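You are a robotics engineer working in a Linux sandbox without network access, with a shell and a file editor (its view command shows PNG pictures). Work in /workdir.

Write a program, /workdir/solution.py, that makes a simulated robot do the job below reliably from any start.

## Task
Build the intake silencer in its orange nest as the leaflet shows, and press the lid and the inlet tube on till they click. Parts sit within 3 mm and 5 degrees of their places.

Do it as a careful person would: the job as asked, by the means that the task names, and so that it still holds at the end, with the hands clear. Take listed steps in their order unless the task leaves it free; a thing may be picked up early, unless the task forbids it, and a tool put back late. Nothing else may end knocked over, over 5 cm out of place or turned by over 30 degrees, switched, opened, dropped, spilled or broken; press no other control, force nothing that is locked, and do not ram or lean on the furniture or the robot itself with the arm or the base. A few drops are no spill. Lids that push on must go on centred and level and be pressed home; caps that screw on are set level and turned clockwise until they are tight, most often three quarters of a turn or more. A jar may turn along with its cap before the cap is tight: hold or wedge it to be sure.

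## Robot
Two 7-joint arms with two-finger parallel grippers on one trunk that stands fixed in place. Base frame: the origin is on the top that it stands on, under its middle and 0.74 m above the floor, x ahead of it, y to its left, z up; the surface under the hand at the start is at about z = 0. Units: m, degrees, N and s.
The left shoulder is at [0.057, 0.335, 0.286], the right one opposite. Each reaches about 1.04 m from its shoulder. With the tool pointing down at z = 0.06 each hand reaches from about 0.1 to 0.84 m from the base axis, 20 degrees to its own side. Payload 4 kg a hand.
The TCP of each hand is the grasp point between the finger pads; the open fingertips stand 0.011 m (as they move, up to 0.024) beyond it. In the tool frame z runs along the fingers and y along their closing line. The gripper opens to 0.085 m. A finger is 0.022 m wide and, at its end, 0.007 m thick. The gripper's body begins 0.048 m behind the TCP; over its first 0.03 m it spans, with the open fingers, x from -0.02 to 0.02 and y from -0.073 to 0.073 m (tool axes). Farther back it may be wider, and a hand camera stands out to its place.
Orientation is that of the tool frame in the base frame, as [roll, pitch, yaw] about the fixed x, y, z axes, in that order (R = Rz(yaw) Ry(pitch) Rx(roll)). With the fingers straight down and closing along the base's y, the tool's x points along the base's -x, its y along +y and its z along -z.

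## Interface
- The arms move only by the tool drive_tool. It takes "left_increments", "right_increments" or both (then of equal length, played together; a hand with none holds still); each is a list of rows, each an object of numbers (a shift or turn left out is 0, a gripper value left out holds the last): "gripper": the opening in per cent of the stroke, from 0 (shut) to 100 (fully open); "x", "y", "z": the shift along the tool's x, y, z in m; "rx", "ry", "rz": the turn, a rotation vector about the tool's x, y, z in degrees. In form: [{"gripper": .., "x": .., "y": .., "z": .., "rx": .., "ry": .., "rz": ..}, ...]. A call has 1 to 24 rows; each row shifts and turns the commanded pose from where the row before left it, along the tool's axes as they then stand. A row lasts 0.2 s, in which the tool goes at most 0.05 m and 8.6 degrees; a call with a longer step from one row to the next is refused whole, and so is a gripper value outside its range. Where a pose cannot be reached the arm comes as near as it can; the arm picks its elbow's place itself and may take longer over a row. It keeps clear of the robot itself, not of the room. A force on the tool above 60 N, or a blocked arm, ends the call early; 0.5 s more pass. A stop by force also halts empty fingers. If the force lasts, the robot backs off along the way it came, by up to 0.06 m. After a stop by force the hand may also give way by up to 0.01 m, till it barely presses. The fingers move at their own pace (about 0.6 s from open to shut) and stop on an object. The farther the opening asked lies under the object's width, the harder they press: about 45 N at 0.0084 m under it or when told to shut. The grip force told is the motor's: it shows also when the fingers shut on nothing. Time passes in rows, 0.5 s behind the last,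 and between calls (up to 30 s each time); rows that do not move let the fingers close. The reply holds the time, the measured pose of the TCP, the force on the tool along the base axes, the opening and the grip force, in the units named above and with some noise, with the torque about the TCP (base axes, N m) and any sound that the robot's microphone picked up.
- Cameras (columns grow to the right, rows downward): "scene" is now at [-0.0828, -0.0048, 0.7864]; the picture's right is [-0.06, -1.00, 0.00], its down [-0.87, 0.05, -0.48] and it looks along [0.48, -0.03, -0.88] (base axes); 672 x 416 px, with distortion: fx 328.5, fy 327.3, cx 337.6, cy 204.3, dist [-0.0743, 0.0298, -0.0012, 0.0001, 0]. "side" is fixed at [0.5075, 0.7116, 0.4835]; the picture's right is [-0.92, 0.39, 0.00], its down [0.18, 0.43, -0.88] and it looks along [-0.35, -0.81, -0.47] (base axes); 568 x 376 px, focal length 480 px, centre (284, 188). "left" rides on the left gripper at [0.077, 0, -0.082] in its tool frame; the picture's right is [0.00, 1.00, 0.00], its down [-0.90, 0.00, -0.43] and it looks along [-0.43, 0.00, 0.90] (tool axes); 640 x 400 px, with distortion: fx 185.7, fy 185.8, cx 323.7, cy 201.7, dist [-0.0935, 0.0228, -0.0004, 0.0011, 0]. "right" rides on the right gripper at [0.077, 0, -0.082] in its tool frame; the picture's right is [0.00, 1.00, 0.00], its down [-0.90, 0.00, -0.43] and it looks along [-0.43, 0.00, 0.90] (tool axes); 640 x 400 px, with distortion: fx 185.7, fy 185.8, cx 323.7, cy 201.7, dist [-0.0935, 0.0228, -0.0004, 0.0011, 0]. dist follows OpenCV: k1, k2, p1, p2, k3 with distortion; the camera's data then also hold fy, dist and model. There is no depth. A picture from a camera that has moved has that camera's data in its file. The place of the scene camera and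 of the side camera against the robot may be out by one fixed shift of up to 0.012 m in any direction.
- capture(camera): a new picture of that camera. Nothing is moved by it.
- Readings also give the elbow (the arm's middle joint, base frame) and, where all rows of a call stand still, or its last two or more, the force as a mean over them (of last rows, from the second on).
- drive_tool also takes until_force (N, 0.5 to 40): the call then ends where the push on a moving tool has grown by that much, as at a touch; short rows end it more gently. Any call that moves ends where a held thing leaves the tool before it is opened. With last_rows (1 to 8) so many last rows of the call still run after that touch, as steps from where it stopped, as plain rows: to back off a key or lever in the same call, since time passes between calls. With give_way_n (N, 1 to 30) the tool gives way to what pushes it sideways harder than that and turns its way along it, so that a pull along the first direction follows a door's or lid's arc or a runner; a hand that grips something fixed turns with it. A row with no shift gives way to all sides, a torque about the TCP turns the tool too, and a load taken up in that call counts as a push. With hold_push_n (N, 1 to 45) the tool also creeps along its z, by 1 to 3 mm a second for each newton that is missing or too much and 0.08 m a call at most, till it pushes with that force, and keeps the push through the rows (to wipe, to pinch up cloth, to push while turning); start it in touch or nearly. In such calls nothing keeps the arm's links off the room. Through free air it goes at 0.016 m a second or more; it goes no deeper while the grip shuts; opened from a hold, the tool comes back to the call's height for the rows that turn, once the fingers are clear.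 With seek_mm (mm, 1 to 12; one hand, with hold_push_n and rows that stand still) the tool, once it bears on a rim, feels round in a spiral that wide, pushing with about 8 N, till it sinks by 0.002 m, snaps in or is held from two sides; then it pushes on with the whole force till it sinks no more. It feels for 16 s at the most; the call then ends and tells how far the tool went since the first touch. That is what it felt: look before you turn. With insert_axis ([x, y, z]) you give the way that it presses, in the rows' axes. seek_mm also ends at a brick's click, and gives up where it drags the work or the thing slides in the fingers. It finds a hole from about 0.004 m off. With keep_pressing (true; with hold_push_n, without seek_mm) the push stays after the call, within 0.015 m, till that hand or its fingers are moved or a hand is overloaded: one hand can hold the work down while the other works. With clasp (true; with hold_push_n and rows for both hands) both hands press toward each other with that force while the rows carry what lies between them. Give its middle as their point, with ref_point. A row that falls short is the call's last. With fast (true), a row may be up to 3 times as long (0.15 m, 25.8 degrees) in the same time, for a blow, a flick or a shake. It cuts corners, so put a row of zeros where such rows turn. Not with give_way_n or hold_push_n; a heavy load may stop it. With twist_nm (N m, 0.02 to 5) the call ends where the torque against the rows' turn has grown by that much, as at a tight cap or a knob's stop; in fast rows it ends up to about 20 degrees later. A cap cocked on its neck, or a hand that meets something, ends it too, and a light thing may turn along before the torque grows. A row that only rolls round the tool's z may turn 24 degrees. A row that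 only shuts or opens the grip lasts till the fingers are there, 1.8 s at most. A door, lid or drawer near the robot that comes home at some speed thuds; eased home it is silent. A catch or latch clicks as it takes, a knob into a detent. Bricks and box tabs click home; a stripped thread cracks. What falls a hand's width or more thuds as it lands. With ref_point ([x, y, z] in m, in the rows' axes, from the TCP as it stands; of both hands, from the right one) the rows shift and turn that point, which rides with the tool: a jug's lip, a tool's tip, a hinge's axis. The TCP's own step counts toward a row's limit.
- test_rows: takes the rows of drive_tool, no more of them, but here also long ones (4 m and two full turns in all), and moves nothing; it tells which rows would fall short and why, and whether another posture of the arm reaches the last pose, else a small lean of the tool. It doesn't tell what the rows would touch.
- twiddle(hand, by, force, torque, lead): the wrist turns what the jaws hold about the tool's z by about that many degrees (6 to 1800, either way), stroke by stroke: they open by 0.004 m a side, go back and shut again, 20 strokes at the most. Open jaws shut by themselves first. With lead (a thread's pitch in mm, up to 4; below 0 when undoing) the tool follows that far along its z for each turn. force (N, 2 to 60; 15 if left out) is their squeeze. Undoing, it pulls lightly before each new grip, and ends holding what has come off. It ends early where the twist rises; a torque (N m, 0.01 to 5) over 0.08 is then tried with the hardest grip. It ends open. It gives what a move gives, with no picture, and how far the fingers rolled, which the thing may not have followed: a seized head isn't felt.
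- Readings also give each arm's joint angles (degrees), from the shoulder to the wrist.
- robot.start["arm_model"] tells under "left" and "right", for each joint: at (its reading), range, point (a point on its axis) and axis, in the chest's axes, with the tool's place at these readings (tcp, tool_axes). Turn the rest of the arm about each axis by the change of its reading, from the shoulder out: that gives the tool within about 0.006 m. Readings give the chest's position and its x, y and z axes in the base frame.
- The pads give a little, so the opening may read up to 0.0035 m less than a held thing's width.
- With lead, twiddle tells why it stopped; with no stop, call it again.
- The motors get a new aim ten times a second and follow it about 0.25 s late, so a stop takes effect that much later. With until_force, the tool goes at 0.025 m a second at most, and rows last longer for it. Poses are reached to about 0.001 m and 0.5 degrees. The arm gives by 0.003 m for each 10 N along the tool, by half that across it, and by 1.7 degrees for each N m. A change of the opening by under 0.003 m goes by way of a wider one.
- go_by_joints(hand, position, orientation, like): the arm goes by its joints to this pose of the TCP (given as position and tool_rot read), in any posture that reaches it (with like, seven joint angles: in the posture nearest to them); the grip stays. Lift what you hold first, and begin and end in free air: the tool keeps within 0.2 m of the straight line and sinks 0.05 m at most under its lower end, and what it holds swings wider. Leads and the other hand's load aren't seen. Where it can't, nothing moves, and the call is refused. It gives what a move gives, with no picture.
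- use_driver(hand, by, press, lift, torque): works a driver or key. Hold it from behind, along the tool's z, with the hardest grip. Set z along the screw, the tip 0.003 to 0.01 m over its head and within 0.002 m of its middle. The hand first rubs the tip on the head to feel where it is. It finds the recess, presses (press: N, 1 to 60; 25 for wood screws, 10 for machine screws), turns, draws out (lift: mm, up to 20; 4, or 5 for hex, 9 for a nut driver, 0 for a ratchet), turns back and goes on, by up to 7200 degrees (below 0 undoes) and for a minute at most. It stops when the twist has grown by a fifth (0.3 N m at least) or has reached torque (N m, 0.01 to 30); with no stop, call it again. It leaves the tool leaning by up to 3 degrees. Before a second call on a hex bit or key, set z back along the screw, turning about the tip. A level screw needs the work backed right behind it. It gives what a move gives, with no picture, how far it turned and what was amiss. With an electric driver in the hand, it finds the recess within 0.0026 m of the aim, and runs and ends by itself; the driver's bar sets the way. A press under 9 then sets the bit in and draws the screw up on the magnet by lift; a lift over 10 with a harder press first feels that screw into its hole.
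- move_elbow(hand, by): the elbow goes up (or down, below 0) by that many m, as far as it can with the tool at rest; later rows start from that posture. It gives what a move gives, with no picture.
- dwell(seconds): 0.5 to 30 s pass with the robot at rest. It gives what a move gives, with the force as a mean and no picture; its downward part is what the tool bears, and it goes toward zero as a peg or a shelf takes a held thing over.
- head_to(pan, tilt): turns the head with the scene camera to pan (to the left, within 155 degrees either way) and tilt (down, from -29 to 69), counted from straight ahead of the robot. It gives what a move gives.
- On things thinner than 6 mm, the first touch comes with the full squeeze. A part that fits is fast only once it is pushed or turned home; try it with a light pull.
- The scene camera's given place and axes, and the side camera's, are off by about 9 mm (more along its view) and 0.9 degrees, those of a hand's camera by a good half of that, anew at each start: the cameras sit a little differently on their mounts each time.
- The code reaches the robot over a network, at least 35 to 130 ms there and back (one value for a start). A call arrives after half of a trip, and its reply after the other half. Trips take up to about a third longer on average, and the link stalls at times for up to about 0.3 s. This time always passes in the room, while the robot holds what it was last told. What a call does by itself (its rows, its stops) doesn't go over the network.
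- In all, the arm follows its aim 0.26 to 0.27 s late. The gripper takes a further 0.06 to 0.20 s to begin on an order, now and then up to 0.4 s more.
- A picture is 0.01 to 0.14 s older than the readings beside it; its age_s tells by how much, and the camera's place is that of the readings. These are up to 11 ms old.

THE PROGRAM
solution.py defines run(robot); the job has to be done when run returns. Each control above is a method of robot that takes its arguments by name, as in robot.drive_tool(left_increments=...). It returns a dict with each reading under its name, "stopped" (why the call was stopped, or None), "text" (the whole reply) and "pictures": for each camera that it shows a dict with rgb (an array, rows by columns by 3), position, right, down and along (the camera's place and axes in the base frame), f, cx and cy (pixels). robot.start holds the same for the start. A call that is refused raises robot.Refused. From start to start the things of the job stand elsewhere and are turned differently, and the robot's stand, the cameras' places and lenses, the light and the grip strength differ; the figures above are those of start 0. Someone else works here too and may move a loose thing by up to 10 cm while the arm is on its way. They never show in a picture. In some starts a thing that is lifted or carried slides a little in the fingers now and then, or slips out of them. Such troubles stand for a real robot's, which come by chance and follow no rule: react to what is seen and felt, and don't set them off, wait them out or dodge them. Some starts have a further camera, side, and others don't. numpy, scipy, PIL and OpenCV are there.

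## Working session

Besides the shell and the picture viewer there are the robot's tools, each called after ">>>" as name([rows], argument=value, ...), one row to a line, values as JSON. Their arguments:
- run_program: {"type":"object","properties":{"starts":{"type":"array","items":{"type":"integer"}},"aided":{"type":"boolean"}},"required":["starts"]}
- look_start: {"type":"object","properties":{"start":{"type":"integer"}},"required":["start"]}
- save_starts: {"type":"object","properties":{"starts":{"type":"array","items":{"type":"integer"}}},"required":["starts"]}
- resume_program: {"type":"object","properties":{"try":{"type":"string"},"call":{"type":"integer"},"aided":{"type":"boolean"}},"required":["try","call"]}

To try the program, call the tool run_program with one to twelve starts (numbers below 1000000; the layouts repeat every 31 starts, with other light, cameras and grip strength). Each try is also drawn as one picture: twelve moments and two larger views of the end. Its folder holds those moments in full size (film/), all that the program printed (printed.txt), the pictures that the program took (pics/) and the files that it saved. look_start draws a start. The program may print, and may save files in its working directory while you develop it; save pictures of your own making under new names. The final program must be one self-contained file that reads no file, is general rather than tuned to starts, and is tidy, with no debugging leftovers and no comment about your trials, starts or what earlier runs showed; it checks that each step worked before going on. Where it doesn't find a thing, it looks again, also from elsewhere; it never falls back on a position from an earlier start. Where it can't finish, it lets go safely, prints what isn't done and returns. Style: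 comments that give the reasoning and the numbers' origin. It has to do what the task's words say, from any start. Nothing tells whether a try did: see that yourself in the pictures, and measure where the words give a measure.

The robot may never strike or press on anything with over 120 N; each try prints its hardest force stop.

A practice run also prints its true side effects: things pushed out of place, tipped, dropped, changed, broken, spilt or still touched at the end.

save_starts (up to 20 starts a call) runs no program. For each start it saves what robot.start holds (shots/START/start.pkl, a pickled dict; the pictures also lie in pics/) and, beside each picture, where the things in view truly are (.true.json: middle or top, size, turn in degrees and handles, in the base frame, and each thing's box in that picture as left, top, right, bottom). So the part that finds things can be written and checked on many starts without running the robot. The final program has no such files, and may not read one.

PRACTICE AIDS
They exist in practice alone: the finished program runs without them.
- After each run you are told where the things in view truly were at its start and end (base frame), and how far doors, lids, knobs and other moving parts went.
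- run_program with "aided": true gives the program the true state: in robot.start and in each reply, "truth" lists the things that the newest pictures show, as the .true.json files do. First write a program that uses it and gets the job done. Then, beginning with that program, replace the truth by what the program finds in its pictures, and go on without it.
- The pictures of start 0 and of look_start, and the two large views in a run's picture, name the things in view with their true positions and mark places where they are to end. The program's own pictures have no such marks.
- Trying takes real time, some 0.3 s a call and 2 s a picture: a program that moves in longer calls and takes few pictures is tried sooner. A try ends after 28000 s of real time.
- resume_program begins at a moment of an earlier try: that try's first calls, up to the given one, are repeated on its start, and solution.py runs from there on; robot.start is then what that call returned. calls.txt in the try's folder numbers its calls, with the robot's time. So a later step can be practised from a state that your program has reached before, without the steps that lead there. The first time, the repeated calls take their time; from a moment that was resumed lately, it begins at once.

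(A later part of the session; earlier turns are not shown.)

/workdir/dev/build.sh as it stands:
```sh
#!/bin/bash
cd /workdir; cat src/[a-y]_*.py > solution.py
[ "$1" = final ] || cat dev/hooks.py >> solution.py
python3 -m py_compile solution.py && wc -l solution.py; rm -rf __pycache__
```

```bash
cd /workdir; sed -n 280,530p src/g_job.py; cat dev/hooks.py
```

```text
                if state:
                    return state
                break
            self.bench.states.pop(part, None)
        raise Stuck(f'the {part.name} was not found')

    # Planning.

    def puts(self, part, grip, direct):
        """Tool poses that put a held part into the nest, or else down on the mat, upright if that can be."""
        lean, bench = upright_lean(grip), self.bench
        upright = abs(lean) < 50 * DEG  # the hand cannot lean farther over the table
        if direct:
            yaw = YAWS if upright else YAWS[:0]
            return poses_holding(bench.home(part).foot, grip.foot, yaw, np.full(len(yaw), lean)), np.zeros(len(yaw))
        height = part.height / 2
        if not upright:  # the part goes on its side, for another grasp
            lean, height = (lean - np.sign(lean) * 90 * DEG) * (abs(grip.axis[1]) < 0.5), part.radius
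        spots = bench.free_spots(part, self.last_seen[part])[:24:3]
        rank, yaw = grid(np.arange(len(spots)), YAWS).T
        return poses_holding(spots[rank.astype(int)] + height * UP, part.middle(grip), yaw, np.full(len(yaw), lean)), 0.15 * rank

    def carries(self, arm, load, direct, start=None):
        """Routes for a held part. The real grip may be 1.5 mm off the planned one, and is granted that."""
        bench, (part, grip, width) = self.bench, load
        top = max([RING_TOP] + [other.seat + other.height for other in bench.seated])
        return arm.routes(*self.puts(part, grip, direct), hand_shape([width, width + RELEASE], 0.0 if start else 1.5 * MM),
                          bench.things(skip=part), HEADROOM + (top - part.seat if direct else 4 * MM),
                          load_shape(part, grip), start, batches=4 if start else 8)

    def plan(self, arm, part, state, may_seat=True):
        """A grasp from which the part can be put in; failing that, one that brings it to a better place."""
        bench = self.bench
        things = bench.things(skip=part)
        lying = abs(state.axis[2]) < 0.2
        ways = [(True, False)] * may_seat + [(False, False)] + [(False, True)] * int(lying)
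        for (direct, by_ends), spare in itertools.product(ways, (0.02, 0.007)):
            poses, costs, width = grasps(part, state, bench.floor(part.middle(state)), by_ends)
            grips = [in_hand(part, state, *frame(pose), by_ends) for pose in poses]
            verdicts = {}  # many grasps give the same grip, and so the same prospects at the other end
            for i, grip in enumerate(grips):
                key = tuple(np.round(np.r_[grip.foot, 0.03 * grip.axis], 4))
                if key not in verdicts:
                    puts, lean = self.puts(part, grip, direct)[0][:len(YAWS)], abs(upright_lean(grip))
                    room = arm.room(puts, hand_shape([width, width + RELEASE]), [TABLE] + things).max(initial=0)
                    cost = 3 * min(lean, 2.0) + 3 * (lean > 50 * DEG) + 0.6 * ramp(room, 2 * MM, 0.5 * MM)
                    verdicts[key] = cost if room > 0.5 * MM else np.inf
                costs[i] += verdicts[key]
            good = np.flatnonzero(np.isfinite(costs))
            drop = max(0.035, (2 * part.radius if lying else part.height) + 5 * MM)
            picks = arm.routes(poses[good], costs[good], hand_shape([width, width + spare]),
                               things + [part.solid(state, -3 * MM)], drop)
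            for pick in itertools.islice(picks, 10):
                for carry in itertools.islice(self.carries(arm, Load(part, grips[good[pick.goal]], width), direct, pick), 2):
                    if arm is not self.arm or arm.allowed(pick, carry):
                        return Plan(pick, width, spare, direct, costs[good[pick.goal]] + 4 * (not direct))
        return None

    def ranked_arms(self, part, state):
        """The arm at work stays at work unless the other has a clearly better grasp."""
        costs = {}
        for arm in (self.arm, self.other(self.arm)):
            plan = self.plan(arm, part, state)
            costs[arm] = (plan.cost if plan else 99) + 0.7 * (arm is not self.arm)
            if costs[arm] < 0.7:
                return [arm, self.other(arm)]
        return sorted(costs, key=costs.get)

    # Handling.

    def transfer(self, part, may_seat=True):
        """Takes a part to the nest or to a better place; says whether it is now in the nest."""
        state = self.locate(part)
        plan = self.plan(self.arm, part, state, may_seat)
        if plan is None:
            self.use(self.other(self.arm))
            raise Upset(f'no grasp for the {part.name}')
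        self.pick(part, state, plan)
        if plan.direct:
            self.insert()
        else:
            self.set_down()
        return plan.direct

    def pick(self, part, state, plan):
        arm, grasp = self.arm, plan.route.path[-1]
        arm.travel(plan.route, plan.width + plan.spare)
        find = self.bench.measure(part, [arm.picture()], state)  # someone may have moved it meanwhile
        if find.score < 0.7 * SURE or norm(part.middle(find.state) - part.middle(state)) > 3 * MM:
            raise Upset(f'the {part.name} is no longer where it was')
        if arm.plumb(grasp[2], 4 * MM, grasp, until_force=6):
            raise Upset(f'a finger met something beside the {part.name}')
        arm.open_to(0)
        if abs(arm.gap - plan.width) > 4 * MM:  # the pads give by up to 3.5 mm
            arm.open_to(plan.width + plan.spare)
            raise Upset(f'the fingers did not close on the {part.name}')
        self.load = Load(part, in_hand(part, state, arm.position, arm.axes, plan.width != part.width), plan.width)
        self.bench.states.pop(part)

    def held_state(self):
        return State(self.arm.position + self.arm.axes @ self.load.grip.foot, self.arm.axes @ self.load.grip.axis)

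    def holding(self):
        return self.load is not None and self.arm.gap > 0.7 * self.load.width  # the bowl may hang by its spigot

    def carry(self, direct):
        """Brings the held part over its place; gives the tool pose that would put it there."""
        arm = self.arm
        route = next(filter(arm.allowed, itertools.islice(self.carries(arm, self.load, direct), 12)), None)
        if route is None:
            raise Upset(f'no way to carry the {self.load.part.name}')
        arm.travel(route, step=0.03)
        return route.path[-1]

    def check_grip(self):
        """Sees whether the upright part in the fingers has slid along its axis, and allows for that."""
        arm, (part, grip, _) = self.arm, self.load
        if not self.holding():
            raise Upset(f'the {part.name} has left the fingers')
        state, views = self.held_state(), [arm.picture()]
        covers, shifts = self.bench.covers(part, part.middle(state)), np.arange(-14, 9)[:, None] * MM * state.axis
        across = arm.axes[:, 1]  # one view cannot tell depth from height, but the pads hold the part sideways
        free = np.array([np.r_[3 * MM * state.axis, 0, 0, 0], np.r_[0.5 * MM * across, 0, 0, 0],
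                         np.r_[0.3 * MM * np.cross(across, state.axis), 0, 0, 0], np.r_[0, 0, 0, 3 * DEG * across]])
        seen, fit = max((part.refine(views, State(state.foot + shift, state.axis), covers, free, (2, 1.5, 1.5))
                         for shift in (0, shifts[part.rate(views, state, shifts, covers).argmax()])), key=lambda result: result[1])
        slide = (part.middle(seen) - part.middle(state)) @ state.axis
        if fit > 0.5 and abs(slide) > 2 * MM:  # less is within the error of this measure
            self.load = self.load._replace(grip=State(grip.foot + slide * grip.axis, grip.axis))

    def excess(self):
        """How far the held part is above its seat."""
        return self.held_state().foot[2] - self.load.part.seat

    def lower(self, depth, force, step=2 * MM, over=None):
        """Goes down until it meets this force; slowly, since the arm's lag adds 4 N for each 5 mm/s."""
        self.arm.plumb(self.arm.position[2] - depth, step, over, until_force=force)

    def insert(self):
        """Lowers the part by touch. It is let go only once it is in, for on a rim it would topple."""
        arm, part = self.arm, self.load.part
        goal = self.carry(direct=True)
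        hover, self.clicked = arm.position[2], False
        for radius in (1.4 * MM, 2.6 * MM):  # the parts have about 1 mm of play
            self.check_grip()
            self.lower(self.excess() + 3 * MM, 4, over=goal)
            if part.snaps:
                self.press_in()
            else:
                self.feel_round(goal, radius)
            if self.clicked or self.excess() < part.catch:
                return self.release()
            arm.plumb(hover, 5 * MM)
        raise Upset(f'the {part.name} stopped short of its seat')

    def feel_round(self, goal, radius):
        """Tries six places round the goal, lifting in between: dragged over a rim, the core would tip in the pads."""
        for nudge in radius * heading(YAWS[::4]):
            if self.excess() < self.load.part.catch:
                return
            self.arm.plumb(self.arm.position[2] + 3 * MM, 3 * MM)
            self.lower(self.excess() + 3 * MM, 4, over=goal + np.r_[nudge, 0, 0])

    def press_in(self):
        """Finds the catch and presses with 18 N; the pads hold some 25 N before they slip."""
        if not self.clicked:
            self.arm.seek(18)
        if not self.clicked and self.excess() < self.load.part.catch:
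            self.lower(self.excess() + 8 * MM, 18, MM)

    def push_home(self, part):
        """Presses on the middle of a part with the shut fingertips, which can push harder than the pads hold."""
        top = self.bench.home(part).foot + (part.height + part.catch + 2 * MM) * UP
        goal = self.go(poses_holding(top, [0, 0, tip_reach(0)], YAWS, 0 * YAWS), 0 * YAWS, 0, drop=0.02)
        hover = self.arm.position[2]
        self.lower(hover - goal[2] + part.catch + 4 * MM, 4, over=goal)
        self.lower(part.catch + 0.012, 36, MM)  # the arm gives 11 mm under that force
        self.arm.plumb(hover, 8 * MM)
        if not self.clicked:
            raise Upset(f'the {part.name} did not click')

    def set_down(self):
        goal = self.carry(direct=False)
        self.lower(self.arm.position[2] - goal[2] + 4 * MM, 3, over=goal)
        self.release()

    def release(self):
        """Takes the load off, opens a little and rises clear."""
        arm, (part, _, width) = self.arm, self.load
        if norm(arm.give) > 0:
            arm.drive([(arm.position, arm.aim[1])] * 2)
        self.note(part, self.held_state())
        self.load = None
        arm.open_to(width + RELEASE)
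        arm.plumb(arm.position[2] + part.height + 0.01, 0.012)

    def confirm(self, part):
        """Counts a part as seated if two pictures show it well within the task's 3 mm and 5 degrees."""
        bench, home = self.bench, self.bench.home(part)
        views = self.look_twice(home.foot + part.height * UP, 0.14)
        level = bench.measure(part, views, home)
        state = bench.measure(part, views, level.state, FREE).state
        if level.score < 0.8 * SURE:
            raise Upset(f'the {part.name} is not seen in the nest')
        off = part.middle(state) - part.middle(home)
        if norm(off[:2]) > 2.6 * MM or abs(off[2]) > 2.8 * MM or angle_between(state.axis, UP) > 4 * DEG:
            raise Upset(f'the {part.name} does not sit true')
        bench.states[part], self.clicked = home, False
        if part in (CORE, ELEMENT):  # the part before is still loose, and still to be seen
            before = bench.seated[-1]
            if bench.measure(before, views, bench.home(before)).score < 0.3:
                bench.states.pop(bench.seated.pop())
                raise Upset(f'the {before.name} has left the nest')
        bench.seated.append(part)
        print(f'the {part.name} is seated')

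    def recover(self, upset):
        """Ends with empty fingers, clear of everything."""
        print('trouble:', upset)
        arm = self.arm
        for step in (self.release,) if self.clicked else (self.set_down, self.put_down_here):  # never lift the stack
            try:
                if self.holding():
                    return step()
            except Upset as again:
                print('trouble:', again)
        if self.load:
            self.last_seen[self.load.part], self.load = np.r_[arm.position[:2], 0.015], None
        if arm.position[2] < 0.15:
            arm.plumb(arm.position[2] + 0.04, 0.015, until_force=20)

    def put_down_here(self):
        self.lower(self.held_state().foot[2] + self.load.part.height, 4)
        self.release()


def run(robot):
    job = Job(robot)
    for stage in (job.build, lambda: job.persist(job.make_way)):  # done or not, the hand is taken away
        try:
            stage()
        except (Stuck, Upset) as reason:
            print('stopped:', reason)
    left = PARTS[len(job.bench.seated) if job.bench else 0:]
    print('not done: ' + ', '.join(part.name for part in left) if left else 'the silencer is built')


# ================================================================== development hooks (not in the final file)
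import pickle as _pickle, time as _time, traceback as _traceback, sys as _sys
_SHORT = {'silencer bowl': 'bowl', 'slotted core': 'core', 'pleated element': 'element', 'silencer lid': 'lid', 'inlet tube': 'tube', 'leaflet': 'leaflet', 'white peg board': 'peg', 'blue elements bin': 'bin'}
_truth, _log, _cases, _pics, _J = {}, [], [], {}, [None]
def _r(v, k=1e3, n=1): return np.round(np.asarray(v, float) * k, n).tolist()
class _Rec:
    def __init__(s, robot):
        s._robot = robot; s.start = robot.start; s.Refused = robot.Refused; s.n = 0; s._keep('start', {}, robot.start)
    def _keep(s, name, args, r):
        for k, p in (r.get('pictures') or {}).items():
            if name == 'capture' or k == 'scene': _pics[len(_log)] = p
        _log.append((name, args, {k: v for k, v in r.items() if k != 'pictures'}))
        for t in r.get('truth') or []: _truth[_SHORT.get(t['name'], t['name'])] = t
    def __getattr__(s, name):
        def f(**k):
            r = getattr(s._robot, name)(**k); s.n += 1; s._keep(name, k, r)
            extra = [l for l in r['text'].split('\n') if l.startswith('heard')]
            if name == 'drive_tool':
                h = 'left' if 'left_increments' in k else 'right'; opt = {a: b for a, b in k.items() if not a.endswith(('increments', 'axis'))}
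                if extra or r['stopped'] or 'hold_push_n' in opt or norm(np.array(r[h + '_force'])) > 4:
                    j = _J[0]; x = ''
                    if j.load:
                        old = j.reading; j.reading = r; x = f'excess {j.excess() / MM:.1f}'; j.reading = old
                    why = (r['stopped'] or ''); why = 'touch' if 'as much as was asked' in why else why.split(':', 1)[-1].split(';')[0][:90]
                    print(f'   #{s.n} t{r["time"]}', *opt.items(), _r(r[h + '_position']), x, 'F', r[h + '_force'], 'gap', _r(r[h + '_finger_gap']), why, *extra)
            if name == 'test_rows' and 'fall short' in r['text']: print(f'   #{s.n} test:', r['text'][:100].replace('\n', ' '))
            return r
        return f
def _err(part, st):
    t = _truth.get(part.name)
    tilt = angle_between(st.axis, UP) / DEG
    return f"{part.name} at {_r(part.middle(st), n=0)} tilt {tilt:.0f}" + (f" err {_r(part.middle(st) - t['centre'])} t{t['tilt']}" if t else '')
def _wrap(cls, name, after=None, before=None):
    old = getattr(cls, name)
    @functools.wraps(old)
    def f(s, *a, **k):
        if before: before(s, *a, **k)
        r = old(s, *a, **k)
        if after: after(s, r, *a, **k)
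        return r
    setattr(cls, name, f)
def _n(): return f'#{len(_log) - 1}'
_wrap(Job, '__init__', lambda s, r, *a: _J.__setitem__(0, s))
_wrap(View, '__init__', lambda s, r, d: setattr(s, 'index', next(i for i, p in _pics.items() if p is d)))
def _snap(kind, views, **k):
    b = _J[0].bench
    _cases.append(dict(kind=kind, n=len(_log) - 1, views=[dict(index=v.index, position=v.position, axes=v.axes, usable=np.packbits(v.usable > 0.5)) for v in views],
        nest=tuple(b.nest), leaflet=tuple(b.leaflet), mat=b.mat, board=b.board and tuple(b.board), seated=[p.name for p in b.seated],
        states={p.name: tuple(s) for p, s in b.states.items()}, truth=dict(_truth), **k))
def _finds(s, r, views, centre, reach, wanted=None):
    print(_n(), 'identify', wanted and wanted.name, _r(centre, n=0), '|', '; '.join(f'{_err(p, f.state)} s{f.score:.2f}' for p, f in r.items() if f.score > 0.4 or p is wanted))
_wrap(Bench, 'identify', _finds, lambda s, views, centre, reach, wanted=None: _snap('close', views, centre=centre, reach=reach, wanted=wanted and wanted.name))
_wrap(Bench, 'glimpse', lambda s, r, v: print(_n(), 'head', '; '.join(f'{_err(p, f.state)} s{f.score:.2f}' for p, f in apart(r).items())), lambda s, v: _snap('head', [v]))
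_wrap(Job, 'calibrate', lambda s, r, a: print(_n(), 'calibrated', s.arm.name, _r(s.arm.mount[:3]), _r(s.arm.mount[3:], 1 / DEG, 2), 'nest', _r(s.arm.nest.origin[:2], n=2), _r(s.arm.nest.yaw, 1 / DEG), 'board', s.bench.board and _r(s.bench.board.origin[:2])))
_wrap(Job, 'pick', before=lambda s, part, st, plan: print(_n(), 'PICK', s.arm.name, _err(part, st), 'yaw/lean', _r(plan.route.path[-1, 3:], 1 / DEG, 0), 'direct' if plan.direct else 'RELAY', _r(plan.spare)))
_check = Job.check_grip
def _grip(s):
    part, g, w = s.load; h = s.arm; st = s.held_state(); _check(s); t = _truth.get(part.name); v = _lastview[0]
    _snap('grip', [v], part=part.name, state=tuple(st), tcp=h.position, axes_=h.axes, gap=h.gap, where='insert'); _cases[-1]['axes'] = h.axes
    print(_n(), 'grip', part.name, 'gap', _r(h.gap), 'slide', _r((s.load.grip.foot - g.foot) @ g.axis), *(('true', _r(t['centre'] - part.middle(st)), t['tilt']) if t else ()))
Job.check_grip = _grip
_lastview = [None]
_wrap(Arm, 'picture', lambda s, r: _lastview.__setitem__(0, r))
_measure = Bench.measure
def _m(b, part, views, state, free=SLIDING):
    f = _measure(b, part, views, state, free); who = _sys._getframe(1).f_code.co_name
    if who == 'pick':
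        _snap('hover', views, part=part.name, state=tuple(state)); print(_n(), 'hover', f's{f.score:.2f}', _r(part.middle(f.state) - part.middle(state)))
    if who == 'confirm':
        if free is FREE: _snap('confirm', views, part=part.name, state=tuple(state))
        print(_n(), 'confirm', 'free' if free is FREE else 'flat', _err(part, f.state), 'off home', _r(part.middle(f.state) - part.middle(b.home(part))), f's{f.score:.2f}')
    return f
Bench.measure = _m
_run = run
def run(robot):
    t = _time.process_time(); rec = _Rec(robot)
    try: _run(rec)
    except Exception: print(_traceback.format_exc())
    print('END calls', rec.n, 'pictures', sum(l[0] == 'capture' for l in _log), 'cpu', round(_time.process_time() - t), 'sim', [l[2].get('time') for l in _log if l[2].get('time')][-1:])
    with open('log.pkl', 'wb') as f: _pickle.dump(_log, f)
    with open('cases.pkl', 'wb') as f: _pickle.dump((_cases, _pics), f)
    print(' ' * 2100 + '.')
```

```bash
cd /workdir; dev/build.sh; grep -c testhook solution.py; tail -5 solution.py
```

```text
1693 solution.py
0
    except Exception: print(_traceback.format_exc())
    print('END calls', rec.n, 'pictures', sum(l[0] == 'capture' for l in _log), 'cpu', round(_time.process_time() - t), 'sim', [l[2].get('time') for l in _log if l[2].get('time')][-1:])
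    with open('log.pkl', 'wb') as f: _pickle.dump(_log, f)
    with open('cases.pkl', 'wb') as f: _pickle.dump((_cases, _pics), f)
    print(' ' * 2100 + '.')
```

>>> run_program(starts=[33,54,55,56,57,32,42,45,61,47,59,36], aided=true)

```text
start 33: the program ran to its end; ended at 83 s after 39 calls; force stops 0; side effects: none; picture: runs/014_start33/film.png
truly, at the start (base frame, m): silencer bowl middle [0.832, 0.107, 0.013], turned -77.0 degrees; slotted core middle [0.661, 0.003, 0.018], turned -25.0 degrees; pleated element middle [0.577, -0.072, 0.016], turned -74.0 degrees; silencer lid middle [0.718, -0.008, 0.019], turned 90.0 degrees; inlet tube middle [0.334, 0.092, 0.023], turned -149.0 degrees; leaflet middle [0.597, -0.274, 0.133], turned -177.0 degrees; white peg board middle [0.36, -0.02, 0.009], turned -180.0 degrees
truly, at the end (base frame, m): silencer bowl middle [0.832, 0.107, 0.013], turned -77.0 degrees; slotted core middle [0.661, 0.003, 0.018], turned -25.0 degrees; pleated element middle [0.577, -0.072, 0.016], turned -74.0 degrees; silencer lid middle [0.718, -0.008, 0.019], turned 90.0 degrees; inlet tube middle [0.334, 0.092, 0.023], turned -149.0 degrees; leaflet middle [0.597, -0.274, 0.133], turned -177.0 degrees; white peg board middle [0.36, -0.02, 0.009], turned -180.0 degrees
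 plan
    puts, lean = self.puts(part, grip, direct)[0][:len(YAWS)], abs(upright_lean(grip))
                 ~~~~~~~~~^^^^^^^^^^^^^^^^^^^^
  File "solution.py", line 1383, in puts
    spots = bench.free_spots(part, self.last_seen[part])[:24:3]
                                   ~~~~~~~~~~~~~~^^^^^^
KeyError: <<run_path>.Part object at 0x7fc343f8c590>

END calls 39 pictures 10 cpu 23 sim [79.8]
                                                                                                                                                                                                                                                                                                                                                                                                                                                                                                                                                                                                                                                                                                                                                                                                                                                                                                                                                                                                                                                                                                                                                                                                                                                                                                                                                                                                                                                                                                                                                                                                                                                                                                                                                                                                                                                                                                                                                                                                                                                                                  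                                                                                                  .

start 54: the program ran to its end; ended at 78 s after 37 calls; force stops 0; side effects: none; picture: runs/014_start54/film.png
truly, at the start (base frame, m): silencer bowl middle [0.328, 0.218, 0.013], turned -180.0 degrees; slotted core middle [0.397, -0.101, 0.008], turned 121.0 degrees; pleated element middle [0.185, 0.011, 0.016], turned -92.0 degrees; silencer lid middle [0.162, 0.227, 0.019], turned 114.0 degrees; inlet tube middle [0.424, 0.051, 0.023], turned -31.0 degrees; white peg board middle [0.345, -0.119, 0.009], turned -59.0 degrees; leaflet middle [0.616, 0.156, 0.133], turned -96.0 degrees
truly, at the end (base frame, m): silencer bowl middle [0.328, 0.218, 0.013], turned -180.0 degrees; slotted core middle [0.397, -0.101, 0.008], turned 121.0 degrees; pleated element middle [0.185, 0.011, 0.016], turned -92.0 degrees; silencer lid middle [0.162, 0.227, 0.019], turned 114.0 degrees; inlet tube middle [0.424, 0.051, 0.023], turned -31.0 degrees; leaflet middle [0.616, 0.156, 0.133], turned -96.0 degrees; white peg board middle [0.345, -0.119, 0.009], turned -59.0 degrees
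 plan
    puts, lean = self.puts(part, grip, direct)[0][:len(YAWS)], abs(upright_lean(grip))
                 ~~~~~~~~~^^^^^^^^^^^^^^^^^^^^
  File "solution.py", line 1383, in puts
    spots = bench.free_spots(part, self.last_seen[part])[:24:3]
                                   ~~~~~~~~~~~~~~^^^^^^
KeyError: <<run_path>.Part object at 0x7f116d2c0cd0>

END calls 37 pictures 10 cpu 24 sim [78.3]
                                                                                                                                                                                                                                                                                                                                                                                                                                                                                                                                                                                                                                                                                                                                                                                                                                                                                                                                                                                                                                                                                                                                                                                                                                                                                                                                                                                                                                                                                                                                                                                                                                                                                                                                                                                                                                                                                                                                                                                                                                                                                  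                                                                                                  .

start 55: the program ran to its end; ended at 380 s after 206 calls; force stops 0; side effects: none; picture: runs/014_start55/film.png
truly, at the start (base frame, m): silencer bowl middle [0.318, 0.246, 0.013], turned -126.0 degrees; slotted core middle [0.231, -0.051, 0.028], turned 107.0 degrees; pleated element middle [0.317, -0.044, 0.016], turned 116.0 degrees; silencer lid middle [0.033, -0.112, 0.019], turned 99.0 degrees; inlet tube middle [0.112, -0.068, 0.023], turned 59.0 degrees; leaflet middle [0.51, -0.042, 0.133], turned -98.0 degrees; white peg board middle [0.27, -0.24, 0.009], turned -90.0 degrees
truly, at the end (base frame, m): silencer bowl middle [0.22, -0.049, 0.023], turned -119.0 degrees; slotted core middle [0.219, -0.049, 0.03], turned 177.0 degrees; pleated element middle [0.221, -0.049, 0.03], turned 121.0 degrees; silencer lid middle [0.22, -0.049, 0.047], turned 100.0 degrees; inlet tube middle [0.22, -0.049, 0.078], turned 59.0 degrees; white peg board middle [0.27, -0.24, 0.009], turned -90.0 degrees; blue elements bin middle [0.53, 0.57, 0.045], turned -88.0 degrees; leaflet middle [0.51, -0.042, 0.133], turned -98.0 degrees
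til_force', 4) [220.4, -52.9, 97.9] excess 0.3 F [0.0, -0.4, -0.1] gap 13.6 touch heard: snap
#204 confirm flat tube at [221.0, -50.0, 78.0] tilt 0 err [0.9, -0.6, 0.0] t0 off home [0.4, 0.6, 0.0] s0.87
#204 confirm free tube at [221.0, -50.0, 79.0] tilt 0 err [1.0, -0.8, 0.6] t0 off home [0.4, 0.5, 0.6] s0.88
the tube is seated
the silencer is built
END calls 206 pictures 47 cpu 76 sim [379.5]
                                                                                                                                                                                                                                                                                                                                                                                                                                                                                                                                                                                                                                                                                                                                                                                                                                                                                                                                                                                                                                                                                                                                                                                                                                                                                                                                                                                                                                                                                                                                                                                                                                                                                                                                                                                                                                                                                                                                                                                                                                                                                  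                                                                                                  .

start 56: the program ran to its end; ended at 343 s after 194 calls; force stops 0; side effects: none; picture: runs/014_start56/film.png
truly, at the start (base frame, m): silencer bowl middle [0.278, 0.028, 0.013], turned 45.0 degrees; slotted core middle [0.408, 0.031, 0.028], turned 113.0 degrees; pleated element middle [0.266, -0.166, 0.016], turned 172.0 degrees; silencer lid middle [0.373, -0.13, 0.019], turned 76.0 degrees; inlet tube middle [0.485, -0.069, 0.023], turned 142.0 degrees; leaflet middle [0.453, 0.308, 0.133], turned -6.0 degrees; white peg board middle [0.59, 0.07, 0.009], turned 0.0 degrees
truly, at the end (base frame, m): silencer bowl middle [0.4, 0.021, 0.023], turned 75.0 degrees; slotted core middle [0.4, 0.021, 0.032], turned 148.0 degrees; pleated element middle [0.401, 0.021, 0.03], turned -169.0 degrees; silencer lid middle [0.4, 0.021, 0.047], turned 91.0 degrees; inlet tube middle [0.4, 0.021, 0.078], turned 128.0 degrees; leaflet middle [0.453, 0.308, 0.133], turned -6.0 degrees
until_force', 4) [400.6, 20.5, 99.3] excess 0.6 F [-0.1, -0.9, -0.2] gap 13.2 touch heard: snap
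#192 confirm flat tube at [401.0, 21.0, 78.0] tilt 0 err [0.9, -0.5, 0.0] t0 off home [0.3, 0.6, 0.0] s0.88
#192 confirm free tube at [401.0, 20.0, 78.0] tilt 0 err [0.9, -0.6, 0.3] t0 off home [0.4, 0.5, 0.3] s0.89
the tube is seated
the silencer is built
END calls 194 pictures 47 cpu 64 sim [342.5]
                                                                                                                                                                                                                                                                                                                                                                                                                                                                                                                                                                                                                                                                                                                                                                                                                                                                                                                                                                                                                                                                                                                                                                                                                                                                                                                                                                                                                                                                                                                                                                                                                                                                                                                                                                                                                                                                                                                                                                                                                                                                                                                                                                                  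  .

start 57: the program ran to its end; ended at 291 s after 178 calls; force stops 0; side effects: none; picture: runs/014_start57/film.png
truly, at the start (base frame, m): silencer bowl middle [0.304, 0.233, 0.013], turned -53.0 degrees; slotted core middle [0.421, -0.12, 0.03], turned -64.0 degrees; pleated element middle [0.423, 0.11, 0.016], turned -152.0 degrees; silencer lid middle [0.169, 0.059, 0.019], turned -115.0 degrees; inlet tube middle [0.324, -0.114, 0.023], turned -143.0 degrees; white peg board middle [0.392, -0.121, 0.009], turned -98.0 degrees; leaflet middle [0.619, 0.012, 0.133], turned -80.0 degrees
truly, at the end (base frame, m): silencer bowl middle [0.32, 0.05, 0.023], turned -62.0 degrees; slotted core middle [0.32, 0.05, 0.032], turned -38.0 degrees; pleated element middle [0.32, 0.049, 0.03], turned -145.0 degrees; silencer lid middle [0.32, 0.05, 0.047], turned -113.0 degrees; inlet tube middle [0.32, 0.05, 0.078], turned -129.0 degrees; white peg board middle [0.392, -0.121, 0.009], turned -98.0 degrees
 F [-0.2, -0.2, 1.4] gap 13.4  it sank and bears again, or is held from two sides heard: snap
#176 confirm flat tube at [320.0, 49.0, 78.0] tilt 0 err [0.4, -0.8, 0.0] t0 off home [0.6, -0.2, 0.0] s0.88
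#176 confirm free tube at [320.0, 49.0, 78.0] tilt 0 err [0.4, -1.0, 0.5] t0 off home [0.6, -0.3, 0.5] s0.89
the tube is seated
the silencer is built
END calls 178 pictures 44 cpu 51 sim [290.9]
                                                                                                                                                                                                                                                                                                                                                                                                                                                                                                                                                                                                                                                                                                                                                                                                                                                                                                                                                                                                                                                                                                                                                                                                                                                                                                                                                                                                                                                                                                                                                                                                                                                                                                                                                                                                                                                                                                                                                                                                                                                                                                                                                                                    .

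start 32: the program ran to its end; ended at 292 s after 163 calls; force stops 0; side effects: none; picture: runs/014_start32/film.png
truly, at the start (base frame, m): silencer bowl middle [0.425, -0.054, 0.013], turned 88.0 degrees; slotted core middle [0.359, -0.024, 0.028], turned 21.0 degrees; pleated element middle [0.365, 0.174, 0.016], turned 66.0 degrees; silencer lid middle [0.233, -0.211, 0.019], turned 176.0 degrees; inlet tube middle [0.325, -0.074, 0.023], turned 152.0 degrees; leaflet middle [0.613, -0.037, 0.133], turned -98.0 degrees; white peg board middle [0.37, -0.19, 0.009], turned -90.0 degrees
truly, at the end (base frame, m): silencer bowl middle [0.319, 0.0, 0.023], turned 120.0 degrees; slotted core middle [0.319, -0.001, 0.032], turned 37.0 degrees; pleated element middle [0.319, 0.0, 0.03], turned 83.0 degrees; silencer lid middle [0.319, 0.0, 0.047], turned 177.0 degrees; inlet tube middle [0.319, 0.0, 0.078], turned 137.0 degrees; white peg board middle [0.37, -0.19, 0.009], turned -90.0 degrees
il_force', 4) [319.0, 0.0, 98.1] excess 0.4 F [0.9, -0.2, 1.0] gap 12.6 touch heard: snap
#161 confirm flat tube at [319.0, -1.0, 78.0] tilt 0 err [-0.3, -0.6, 0.0] t0 off home [-0.6, -0.5, 0.0] s0.90
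#161 confirm free tube at [319.0, -1.0, 79.0] tilt 0 err [-0.3, -0.8, 0.6] t0 off home [-0.6, -0.6, 0.6] s0.91
the tube is seated
the silencer is built
END calls 163 pictures 39 cpu 52 sim [292.1]
                                                                                                                                                                                                                                                                                                                                                                                                                                                                                                                                                                                                                                                                                                                                                                                                                                                                                                                                                                                                                                                                                                                                                                                                                                                                                                                                                                                                                                                                                                                                                                                                                                                                                                                                                                                                                                                                                                                                                                                                                                                                                                                                                                                    .

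start 42: the program ran to its end; ended at 279 s after 162 calls; force stops 0; side effects: none; picture: runs/014_start42/film.png
truly, at the start (base frame, m): silencer bowl middle [0.147, 0.047, 0.013], turned 59.0 degrees; slotted core middle [0.28, -0.001, 0.028], turned -104.0 degrees; pleated element middle [0.299, 0.17, 0.016], turned 86.0 degrees; silencer lid middle [0.187, -0.222, 0.019], turned -135.0 degrees; inlet tube middle [0.24, -0.065, 0.023], turned 110.0 degrees; leaflet middle [0.527, -0.061, 0.133], turned -75.0 degrees; white peg board middle [0.32, -0.14, 0.009], turned -90.0 degrees
truly, at the end (base frame, m): silencer bowl middle [0.27, 0.05, 0.023], turned 60.0 degrees; slotted core middle [0.27, 0.051, 0.032], turned -102.0 degrees; pleated element middle [0.27, 0.05, 0.03], turned 72.0 degrees; silencer lid middle [0.27, 0.05, 0.047], turned -135.0 degrees; inlet tube middle [0.27, 0.05, 0.078], turned 125.0 degrees; white peg board middle [0.32, -0.14, 0.009], turned -90.0 degrees; leaflet middle [0.527, -0.061, 0.133], turned -75.0 degrees
until_force', 4) [270.5, 49.6, 99.5] excess 0.2 F [0.1, -0.5, 0.7] gap 13.0 touch heard: snap
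#160 confirm flat tube at [271.0, 49.0, 78.0] tilt 0 err [0.6, -0.7, 0.0] t0 off home [0.0, 0.1, 0.0] s0.88
#160 confirm free tube at [271.0, 49.0, 77.0] tilt 0 err [0.6, -0.7, -0.5] t0 off home [0.0, 0.1, -0.5] s0.87
the tube is seated
the silencer is built
END calls 162 pictures 39 cpu 53 sim [278.6]
                                                                                                                                                                                                                                                                                                                                                                                                                                                                                                                                                                                                                                                                                                                                                                                                                                                                                                                                                                                                                                                                                                                                                                                                                                                                                                                                                                                                                                                                                                                                                                                                                                                                                                                                                                                                                                                                                                                                                                                                                                                                                                                                                                                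    .

start 45: the program ran to its end; ended at 280 s after 162 calls; force stops 0; side effects: none; picture: runs/014_start45/film.png
truly, at the start (base frame, m): silencer bowl middle [0.191, -0.119, 0.013], turned 27.0 degrees; slotted core middle [0.276, -0.01, 0.028], turned -135.0 degrees; pleated element middle [0.28, 0.149, 0.016], turned -67.0 degrees; silencer lid middle [0.183, -0.231, 0.019], turned -157.0 degrees; inlet tube middle [0.284, -0.174, 0.023], turned -45.0 degrees; white peg board middle [0.37, -0.19, 0.009], turned -90.0 degrees; leaflet middle [0.583, -0.072, 0.133], turned -83.0 degrees
truly, at the end (base frame, m): silencer bowl middle [0.32, 0.0, 0.023], turned 45.0 degrees; slotted core middle [0.319, 0.0, 0.032], turned -104.0 degrees; pleated element middle [0.32, 0.001, 0.03], turned -51.0 degrees; silencer lid middle [0.32, 0.0, 0.047], turned -156.0 degrees; inlet tube middle [0.32, 0.0, 0.078], turned -30.0 degrees; white peg board middle [0.37, -0.19, 0.009], turned -90.0 degrees
9 ('until_force', 4) [319.5, 0.5, 98.0] excess 0.3 F [0.0, 0.4, 0.6] gap 13.0 touch heard: snap
#160 confirm flat tube at [319.0, 1.0, 78.0] tilt 0 err [-0.7, 1.0, 0.0] t0 off home [-0.2, 0.6, 0.0] s0.87
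#160 confirm free tube at [319.0, 1.0, 79.0] tilt 0 err [-0.6, 0.8, 0.9] t0 off home [-0.1, 0.4, 0.9] s0.89
the tube is seated
the silencer is built
END calls 162 pictures 39 cpu 44 sim [280.4]
                                                                                                                                                                                                                                                                                                                                                                                                                                                                                                                                                                                                                                                                                                                                                                                                                                                                                                                                                                                                                                                                                                                                                                                                                                                                                                                                                                                                                                                                                                                                                                                                                                                                                                                                                                                                                                                                                                                                                                                                                                                                                                                                                                                    .

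start 61: the program ran to its end; ended at 316 s after 171 calls; force stops 0; side effects: none; picture: runs/014_start61/film.png
truly, at the start (base frame, m): silencer bowl middle [0.176, 0.15, 0.013], turned 12.0 degrees; slotted core middle [0.291, 0.136, 0.028], turned -147.0 degrees; pleated element middle [0.327, 0.255, 0.016], turned 102.0 degrees; silencer lid middle [0.181, 0.04, 0.019], turned 109.0 degrees; inlet tube middle [0.433, 0.113, 0.023], turned -48.0 degrees; white peg board middle [0.37, -0.09, 0.009], turned -90.0 degrees; blue elements bin middle [0.63, 0.72, 0.045], turned -88.0 degrees; leaflet middle [0.64, 0.07, 0.133], turned -93.0 degrees
truly, at the end (base frame, m): silencer bowl middle [0.321, 0.1, 0.023], turned -29.0 degrees; slotted core middle [0.32, 0.101, 0.032], turned -142.0 degrees; pleated element middle [0.321, 0.099, 0.03], turned 107.0 degrees; silencer lid middle [0.321, 0.1, 0.047], turned 109.0 degrees; inlet tube middle [0.321, 0.1, 0.078], turned -63.0 degrees; white peg board middle [0.37, -0.09, 0.009], turned -90.0 degrees
_force', 4) [320.9, 101.0, 98.8] excess 0.4 F [-1.2, -0.8, -0.3] gap 13.1 touch heard: snap
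#169 confirm flat tube at [321.0, 101.0, 78.0] tilt 0 err [-0.2, 1.0, 0.0] t0 off home [0.7, 0.6, 0.0] s0.69
#169 confirm free tube at [321.0, 101.0, 77.0] tilt 1 err [-0.5, 0.7, -1.4] t0 off home [0.4, 0.3, -1.4] s0.72
the tube is seated
the silencer is built
END calls 171 pictures 39 cpu 65 sim [315.7]
                                                                                                                                                                                                                                                                                                                                                                                                                                                                                                                                                                                                                                                                                                                                                                                                                                                                                                                                                                                                                                                                                                                                                                                                                                                                                                                                                                                                                                                                                                                                                                                                                                                                                                                                                                                                                                                                                                                                                                                                                                                                                                                                                                              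      .

start 47: the program ran to its end; ended at 271 s after 160 calls; force stops 0; side effects: none; picture: runs/014_start47/film.png
truly, at the start (base frame, m): silencer bowl middle [0.244, 0.231, 0.013], turned -118.0 degrees; slotted core middle [0.197, 0.119, 0.018], turned 166.0 degrees; pleated element middle [0.361, 0.17, 0.016], turned -44.0 degrees; silencer lid middle [0.101, 0.106, 0.019], turned 145.0 degrees; inlet tube middle [0.332, -0.037, 0.023], turned 18.0 degrees; leaflet middle [0.572, 0.104, 0.133], turned -85.0 degrees; white peg board middle [0.32, -0.14, 0.009], turned -90.0 degrees; blue elements bin middle [0.58, 0.67, 0.045], turned -88.0 degrees
truly, at the end (base frame, m): silencer bowl middle [0.27, 0.049, 0.023], turned -125.0 degrees; slotted core middle [0.27, 0.049, 0.032], turned 174.0 degrees; pleated element middle [0.269, 0.049, 0.03], turned -82.0 degrees; silencer lid middle [0.27, 0.049, 0.047], turned 130.0 degrees; inlet tube middle [0.27, 0.049, 0.078], turned 34.0 degrees; white peg board middle [0.32, -0.14, 0.009], turned -90.0 degrees; leaflet middle [0.572, 0.104, 0.133], turned -85.0 degrees
il_force', 4) [269.6, 49.3, 98.9] excess 0.8 F [-0.2, -0.7, 0.5] gap 13.2 touch heard: snap
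#158 confirm flat tube at [269.0, 50.0, 78.0] tilt 0 err [-0.8, 0.8, 0.0] t0 off home [-0.4, -0.5, 0.0] s0.90
#158 confirm free tube at [269.0, 50.0, 78.0] tilt 0 err [-0.9, 0.7, 0.1] t0 off home [-0.5, -0.5, 0.1] s0.89
the tube is seated
the silencer is built
END calls 160 pictures 39 cpu 44 sim [271.1]
                                                                                                                                                                                                                                                                                                                                                                                                                                                                                                                                                                                                                                                                                                                                                                                                                                                                                                                                                                                                                                                                                                                                                                                                                                                                                                                                                                                                                                                                                                                                                                                                                                                                                                                                                                                                                                                                                                                                                                                                                                                                                                                                                                              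      .

start 59: the program ran to its end; ended at 306 s after 171 calls; force stops 0; side effects: none; picture: runs/014_start59/film.png
truly, at the start (base frame, m): silencer bowl middle [0.054, -0.12, 0.013], turned 64.0 degrees; slotted core middle [0.406, -0.003, 0.018], turned 58.0 degrees; pleated element middle [0.219, 0.062, 0.016], turned 45.0 degrees; silencer lid middle [0.33, -0.432, 0.019], turned -179.0 degrees; inlet tube middle [0.1, -0.216, 0.023], turned 147.0 degrees; leaflet middle [0.562, 0.006, 0.133], turned -96.0 degrees; white peg board middle [0.32, -0.29, 0.009], turned -90.0 degrees
truly, at the end (base frame, m): silencer bowl middle [0.269, -0.1, 0.023], turned 68.0 degrees; slotted core middle [0.269, -0.1, 0.032], turned 61.0 degrees; pleated element middle [0.27, -0.1, 0.03], turned 48.0 degrees; silencer lid middle [0.269, -0.1, 0.047], turned -133.0 degrees; inlet tube middle [0.269, -0.1, 0.078], turned -79.0 degrees; white peg board middle [0.32, -0.29, 0.009], turned -90.0 degrees; blue elements bin middle [0.58, 0.52, 0.045], turned -88.0 degrees
ce', 4) [267.5, -102.0, 99.0] excess 0.1 F [1.2, 0.8, 0.0] gap 13.3 touch heard: snap
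#169 confirm flat tube at [269.0, -100.0, 78.0] tilt 0 err [0.0, -0.4, 0.0] t0 off home [-0.5, -0.3, 0.0] s0.90
#169 confirm free tube at [269.0, -100.0, 77.0] tilt 0 err [0.0, -0.3, -0.5] t0 off home [-0.5, -0.1, -0.5] s0.90
the tube is seated
the silencer is built
END calls 171 pictures 39 cpu 45 sim [305.7]
                                                                                                                                                                                                                                                                                                                                                                                                                                                                                                                                                                                                                                                                                                                                                                                                                                                                                                                                                                                                                                                                                                                                                                                                                                                                                                                                                                                                                                                                                                                                                                                                                                                                                                                                                                                                                                                                                                                                                                                                                                                                                                                                                                        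            .

start 36: the program ran to its end; ended at 308 s after 184 calls; force stops 0; side effects: none; picture: runs/014_start36/film.png
truly, at the start (base frame, m): silencer bowl middle [0.219, 0.356, 0.013], turned -160.0 degrees; slotted core middle [0.458, -0.144, 0.018], turned -56.0 degrees; pleated element middle [0.329, 0.26, 0.016], turned 85.0 degrees; silencer lid middle [0.193, -0.041, 0.019], turned 30.0 degrees; inlet tube middle [0.227, 0.041, 0.023], turned 10.0 degrees; leaflet middle [0.6, 0.019, 0.133], turned -85.0 degrees; white peg board middle [0.37, -0.09, 0.009], turned -90.0 degrees; blue elements bin middle [0.63, 0.72, 0.045], turned -88.0 degrees
truly, at the end (base frame, m): silencer bowl middle [0.32, 0.101, 0.023], turned -129.0 degrees; slotted core middle [0.32, 0.101, 0.032], turned -55.0 degrees; pleated element middle [0.319, 0.1, 0.03], turned 87.0 degrees; silencer lid middle [0.32, 0.101, 0.047], turned 29.0 degrees; inlet tube middle [0.32, 0.101, 0.078], turned 25.0 degrees; white peg board middle [0.37, -0.09, 0.009], turned -90.0 degrees
rce', 4) [319.6, 102.0, 98.4] excess 0.1 F [-0.5, -0.4, 0.6] gap 12.9 touch heard: snap
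#182 confirm flat tube at [320.0, 100.0, 78.0] tilt 0 err [-0.4, -0.7, 0.0] t0 off home [-0.1, 0.8, 0.0] s0.89
#182 confirm free tube at [320.0, 100.0, 78.0] tilt 0 err [-0.4, -0.7, -0.1] t0 off home [-0.0, 0.8, -0.1] s0.88
the tube is seated
the silencer is built
END calls 184 pictures 42 cpu 55 sim [307.5]
                                                                                                                                                                                                                                                                                                                                                                                                                                                                                                                                                                                                                                                                                                                                                                                                                                                                                                                                                                                                                                                                                                                                                                                                                                                                                                                                                                                                                                                                                                                                                                                                                                                                                                                                                                                                                                                                                                                                                                                                                                                                                                                                                                          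          .
```

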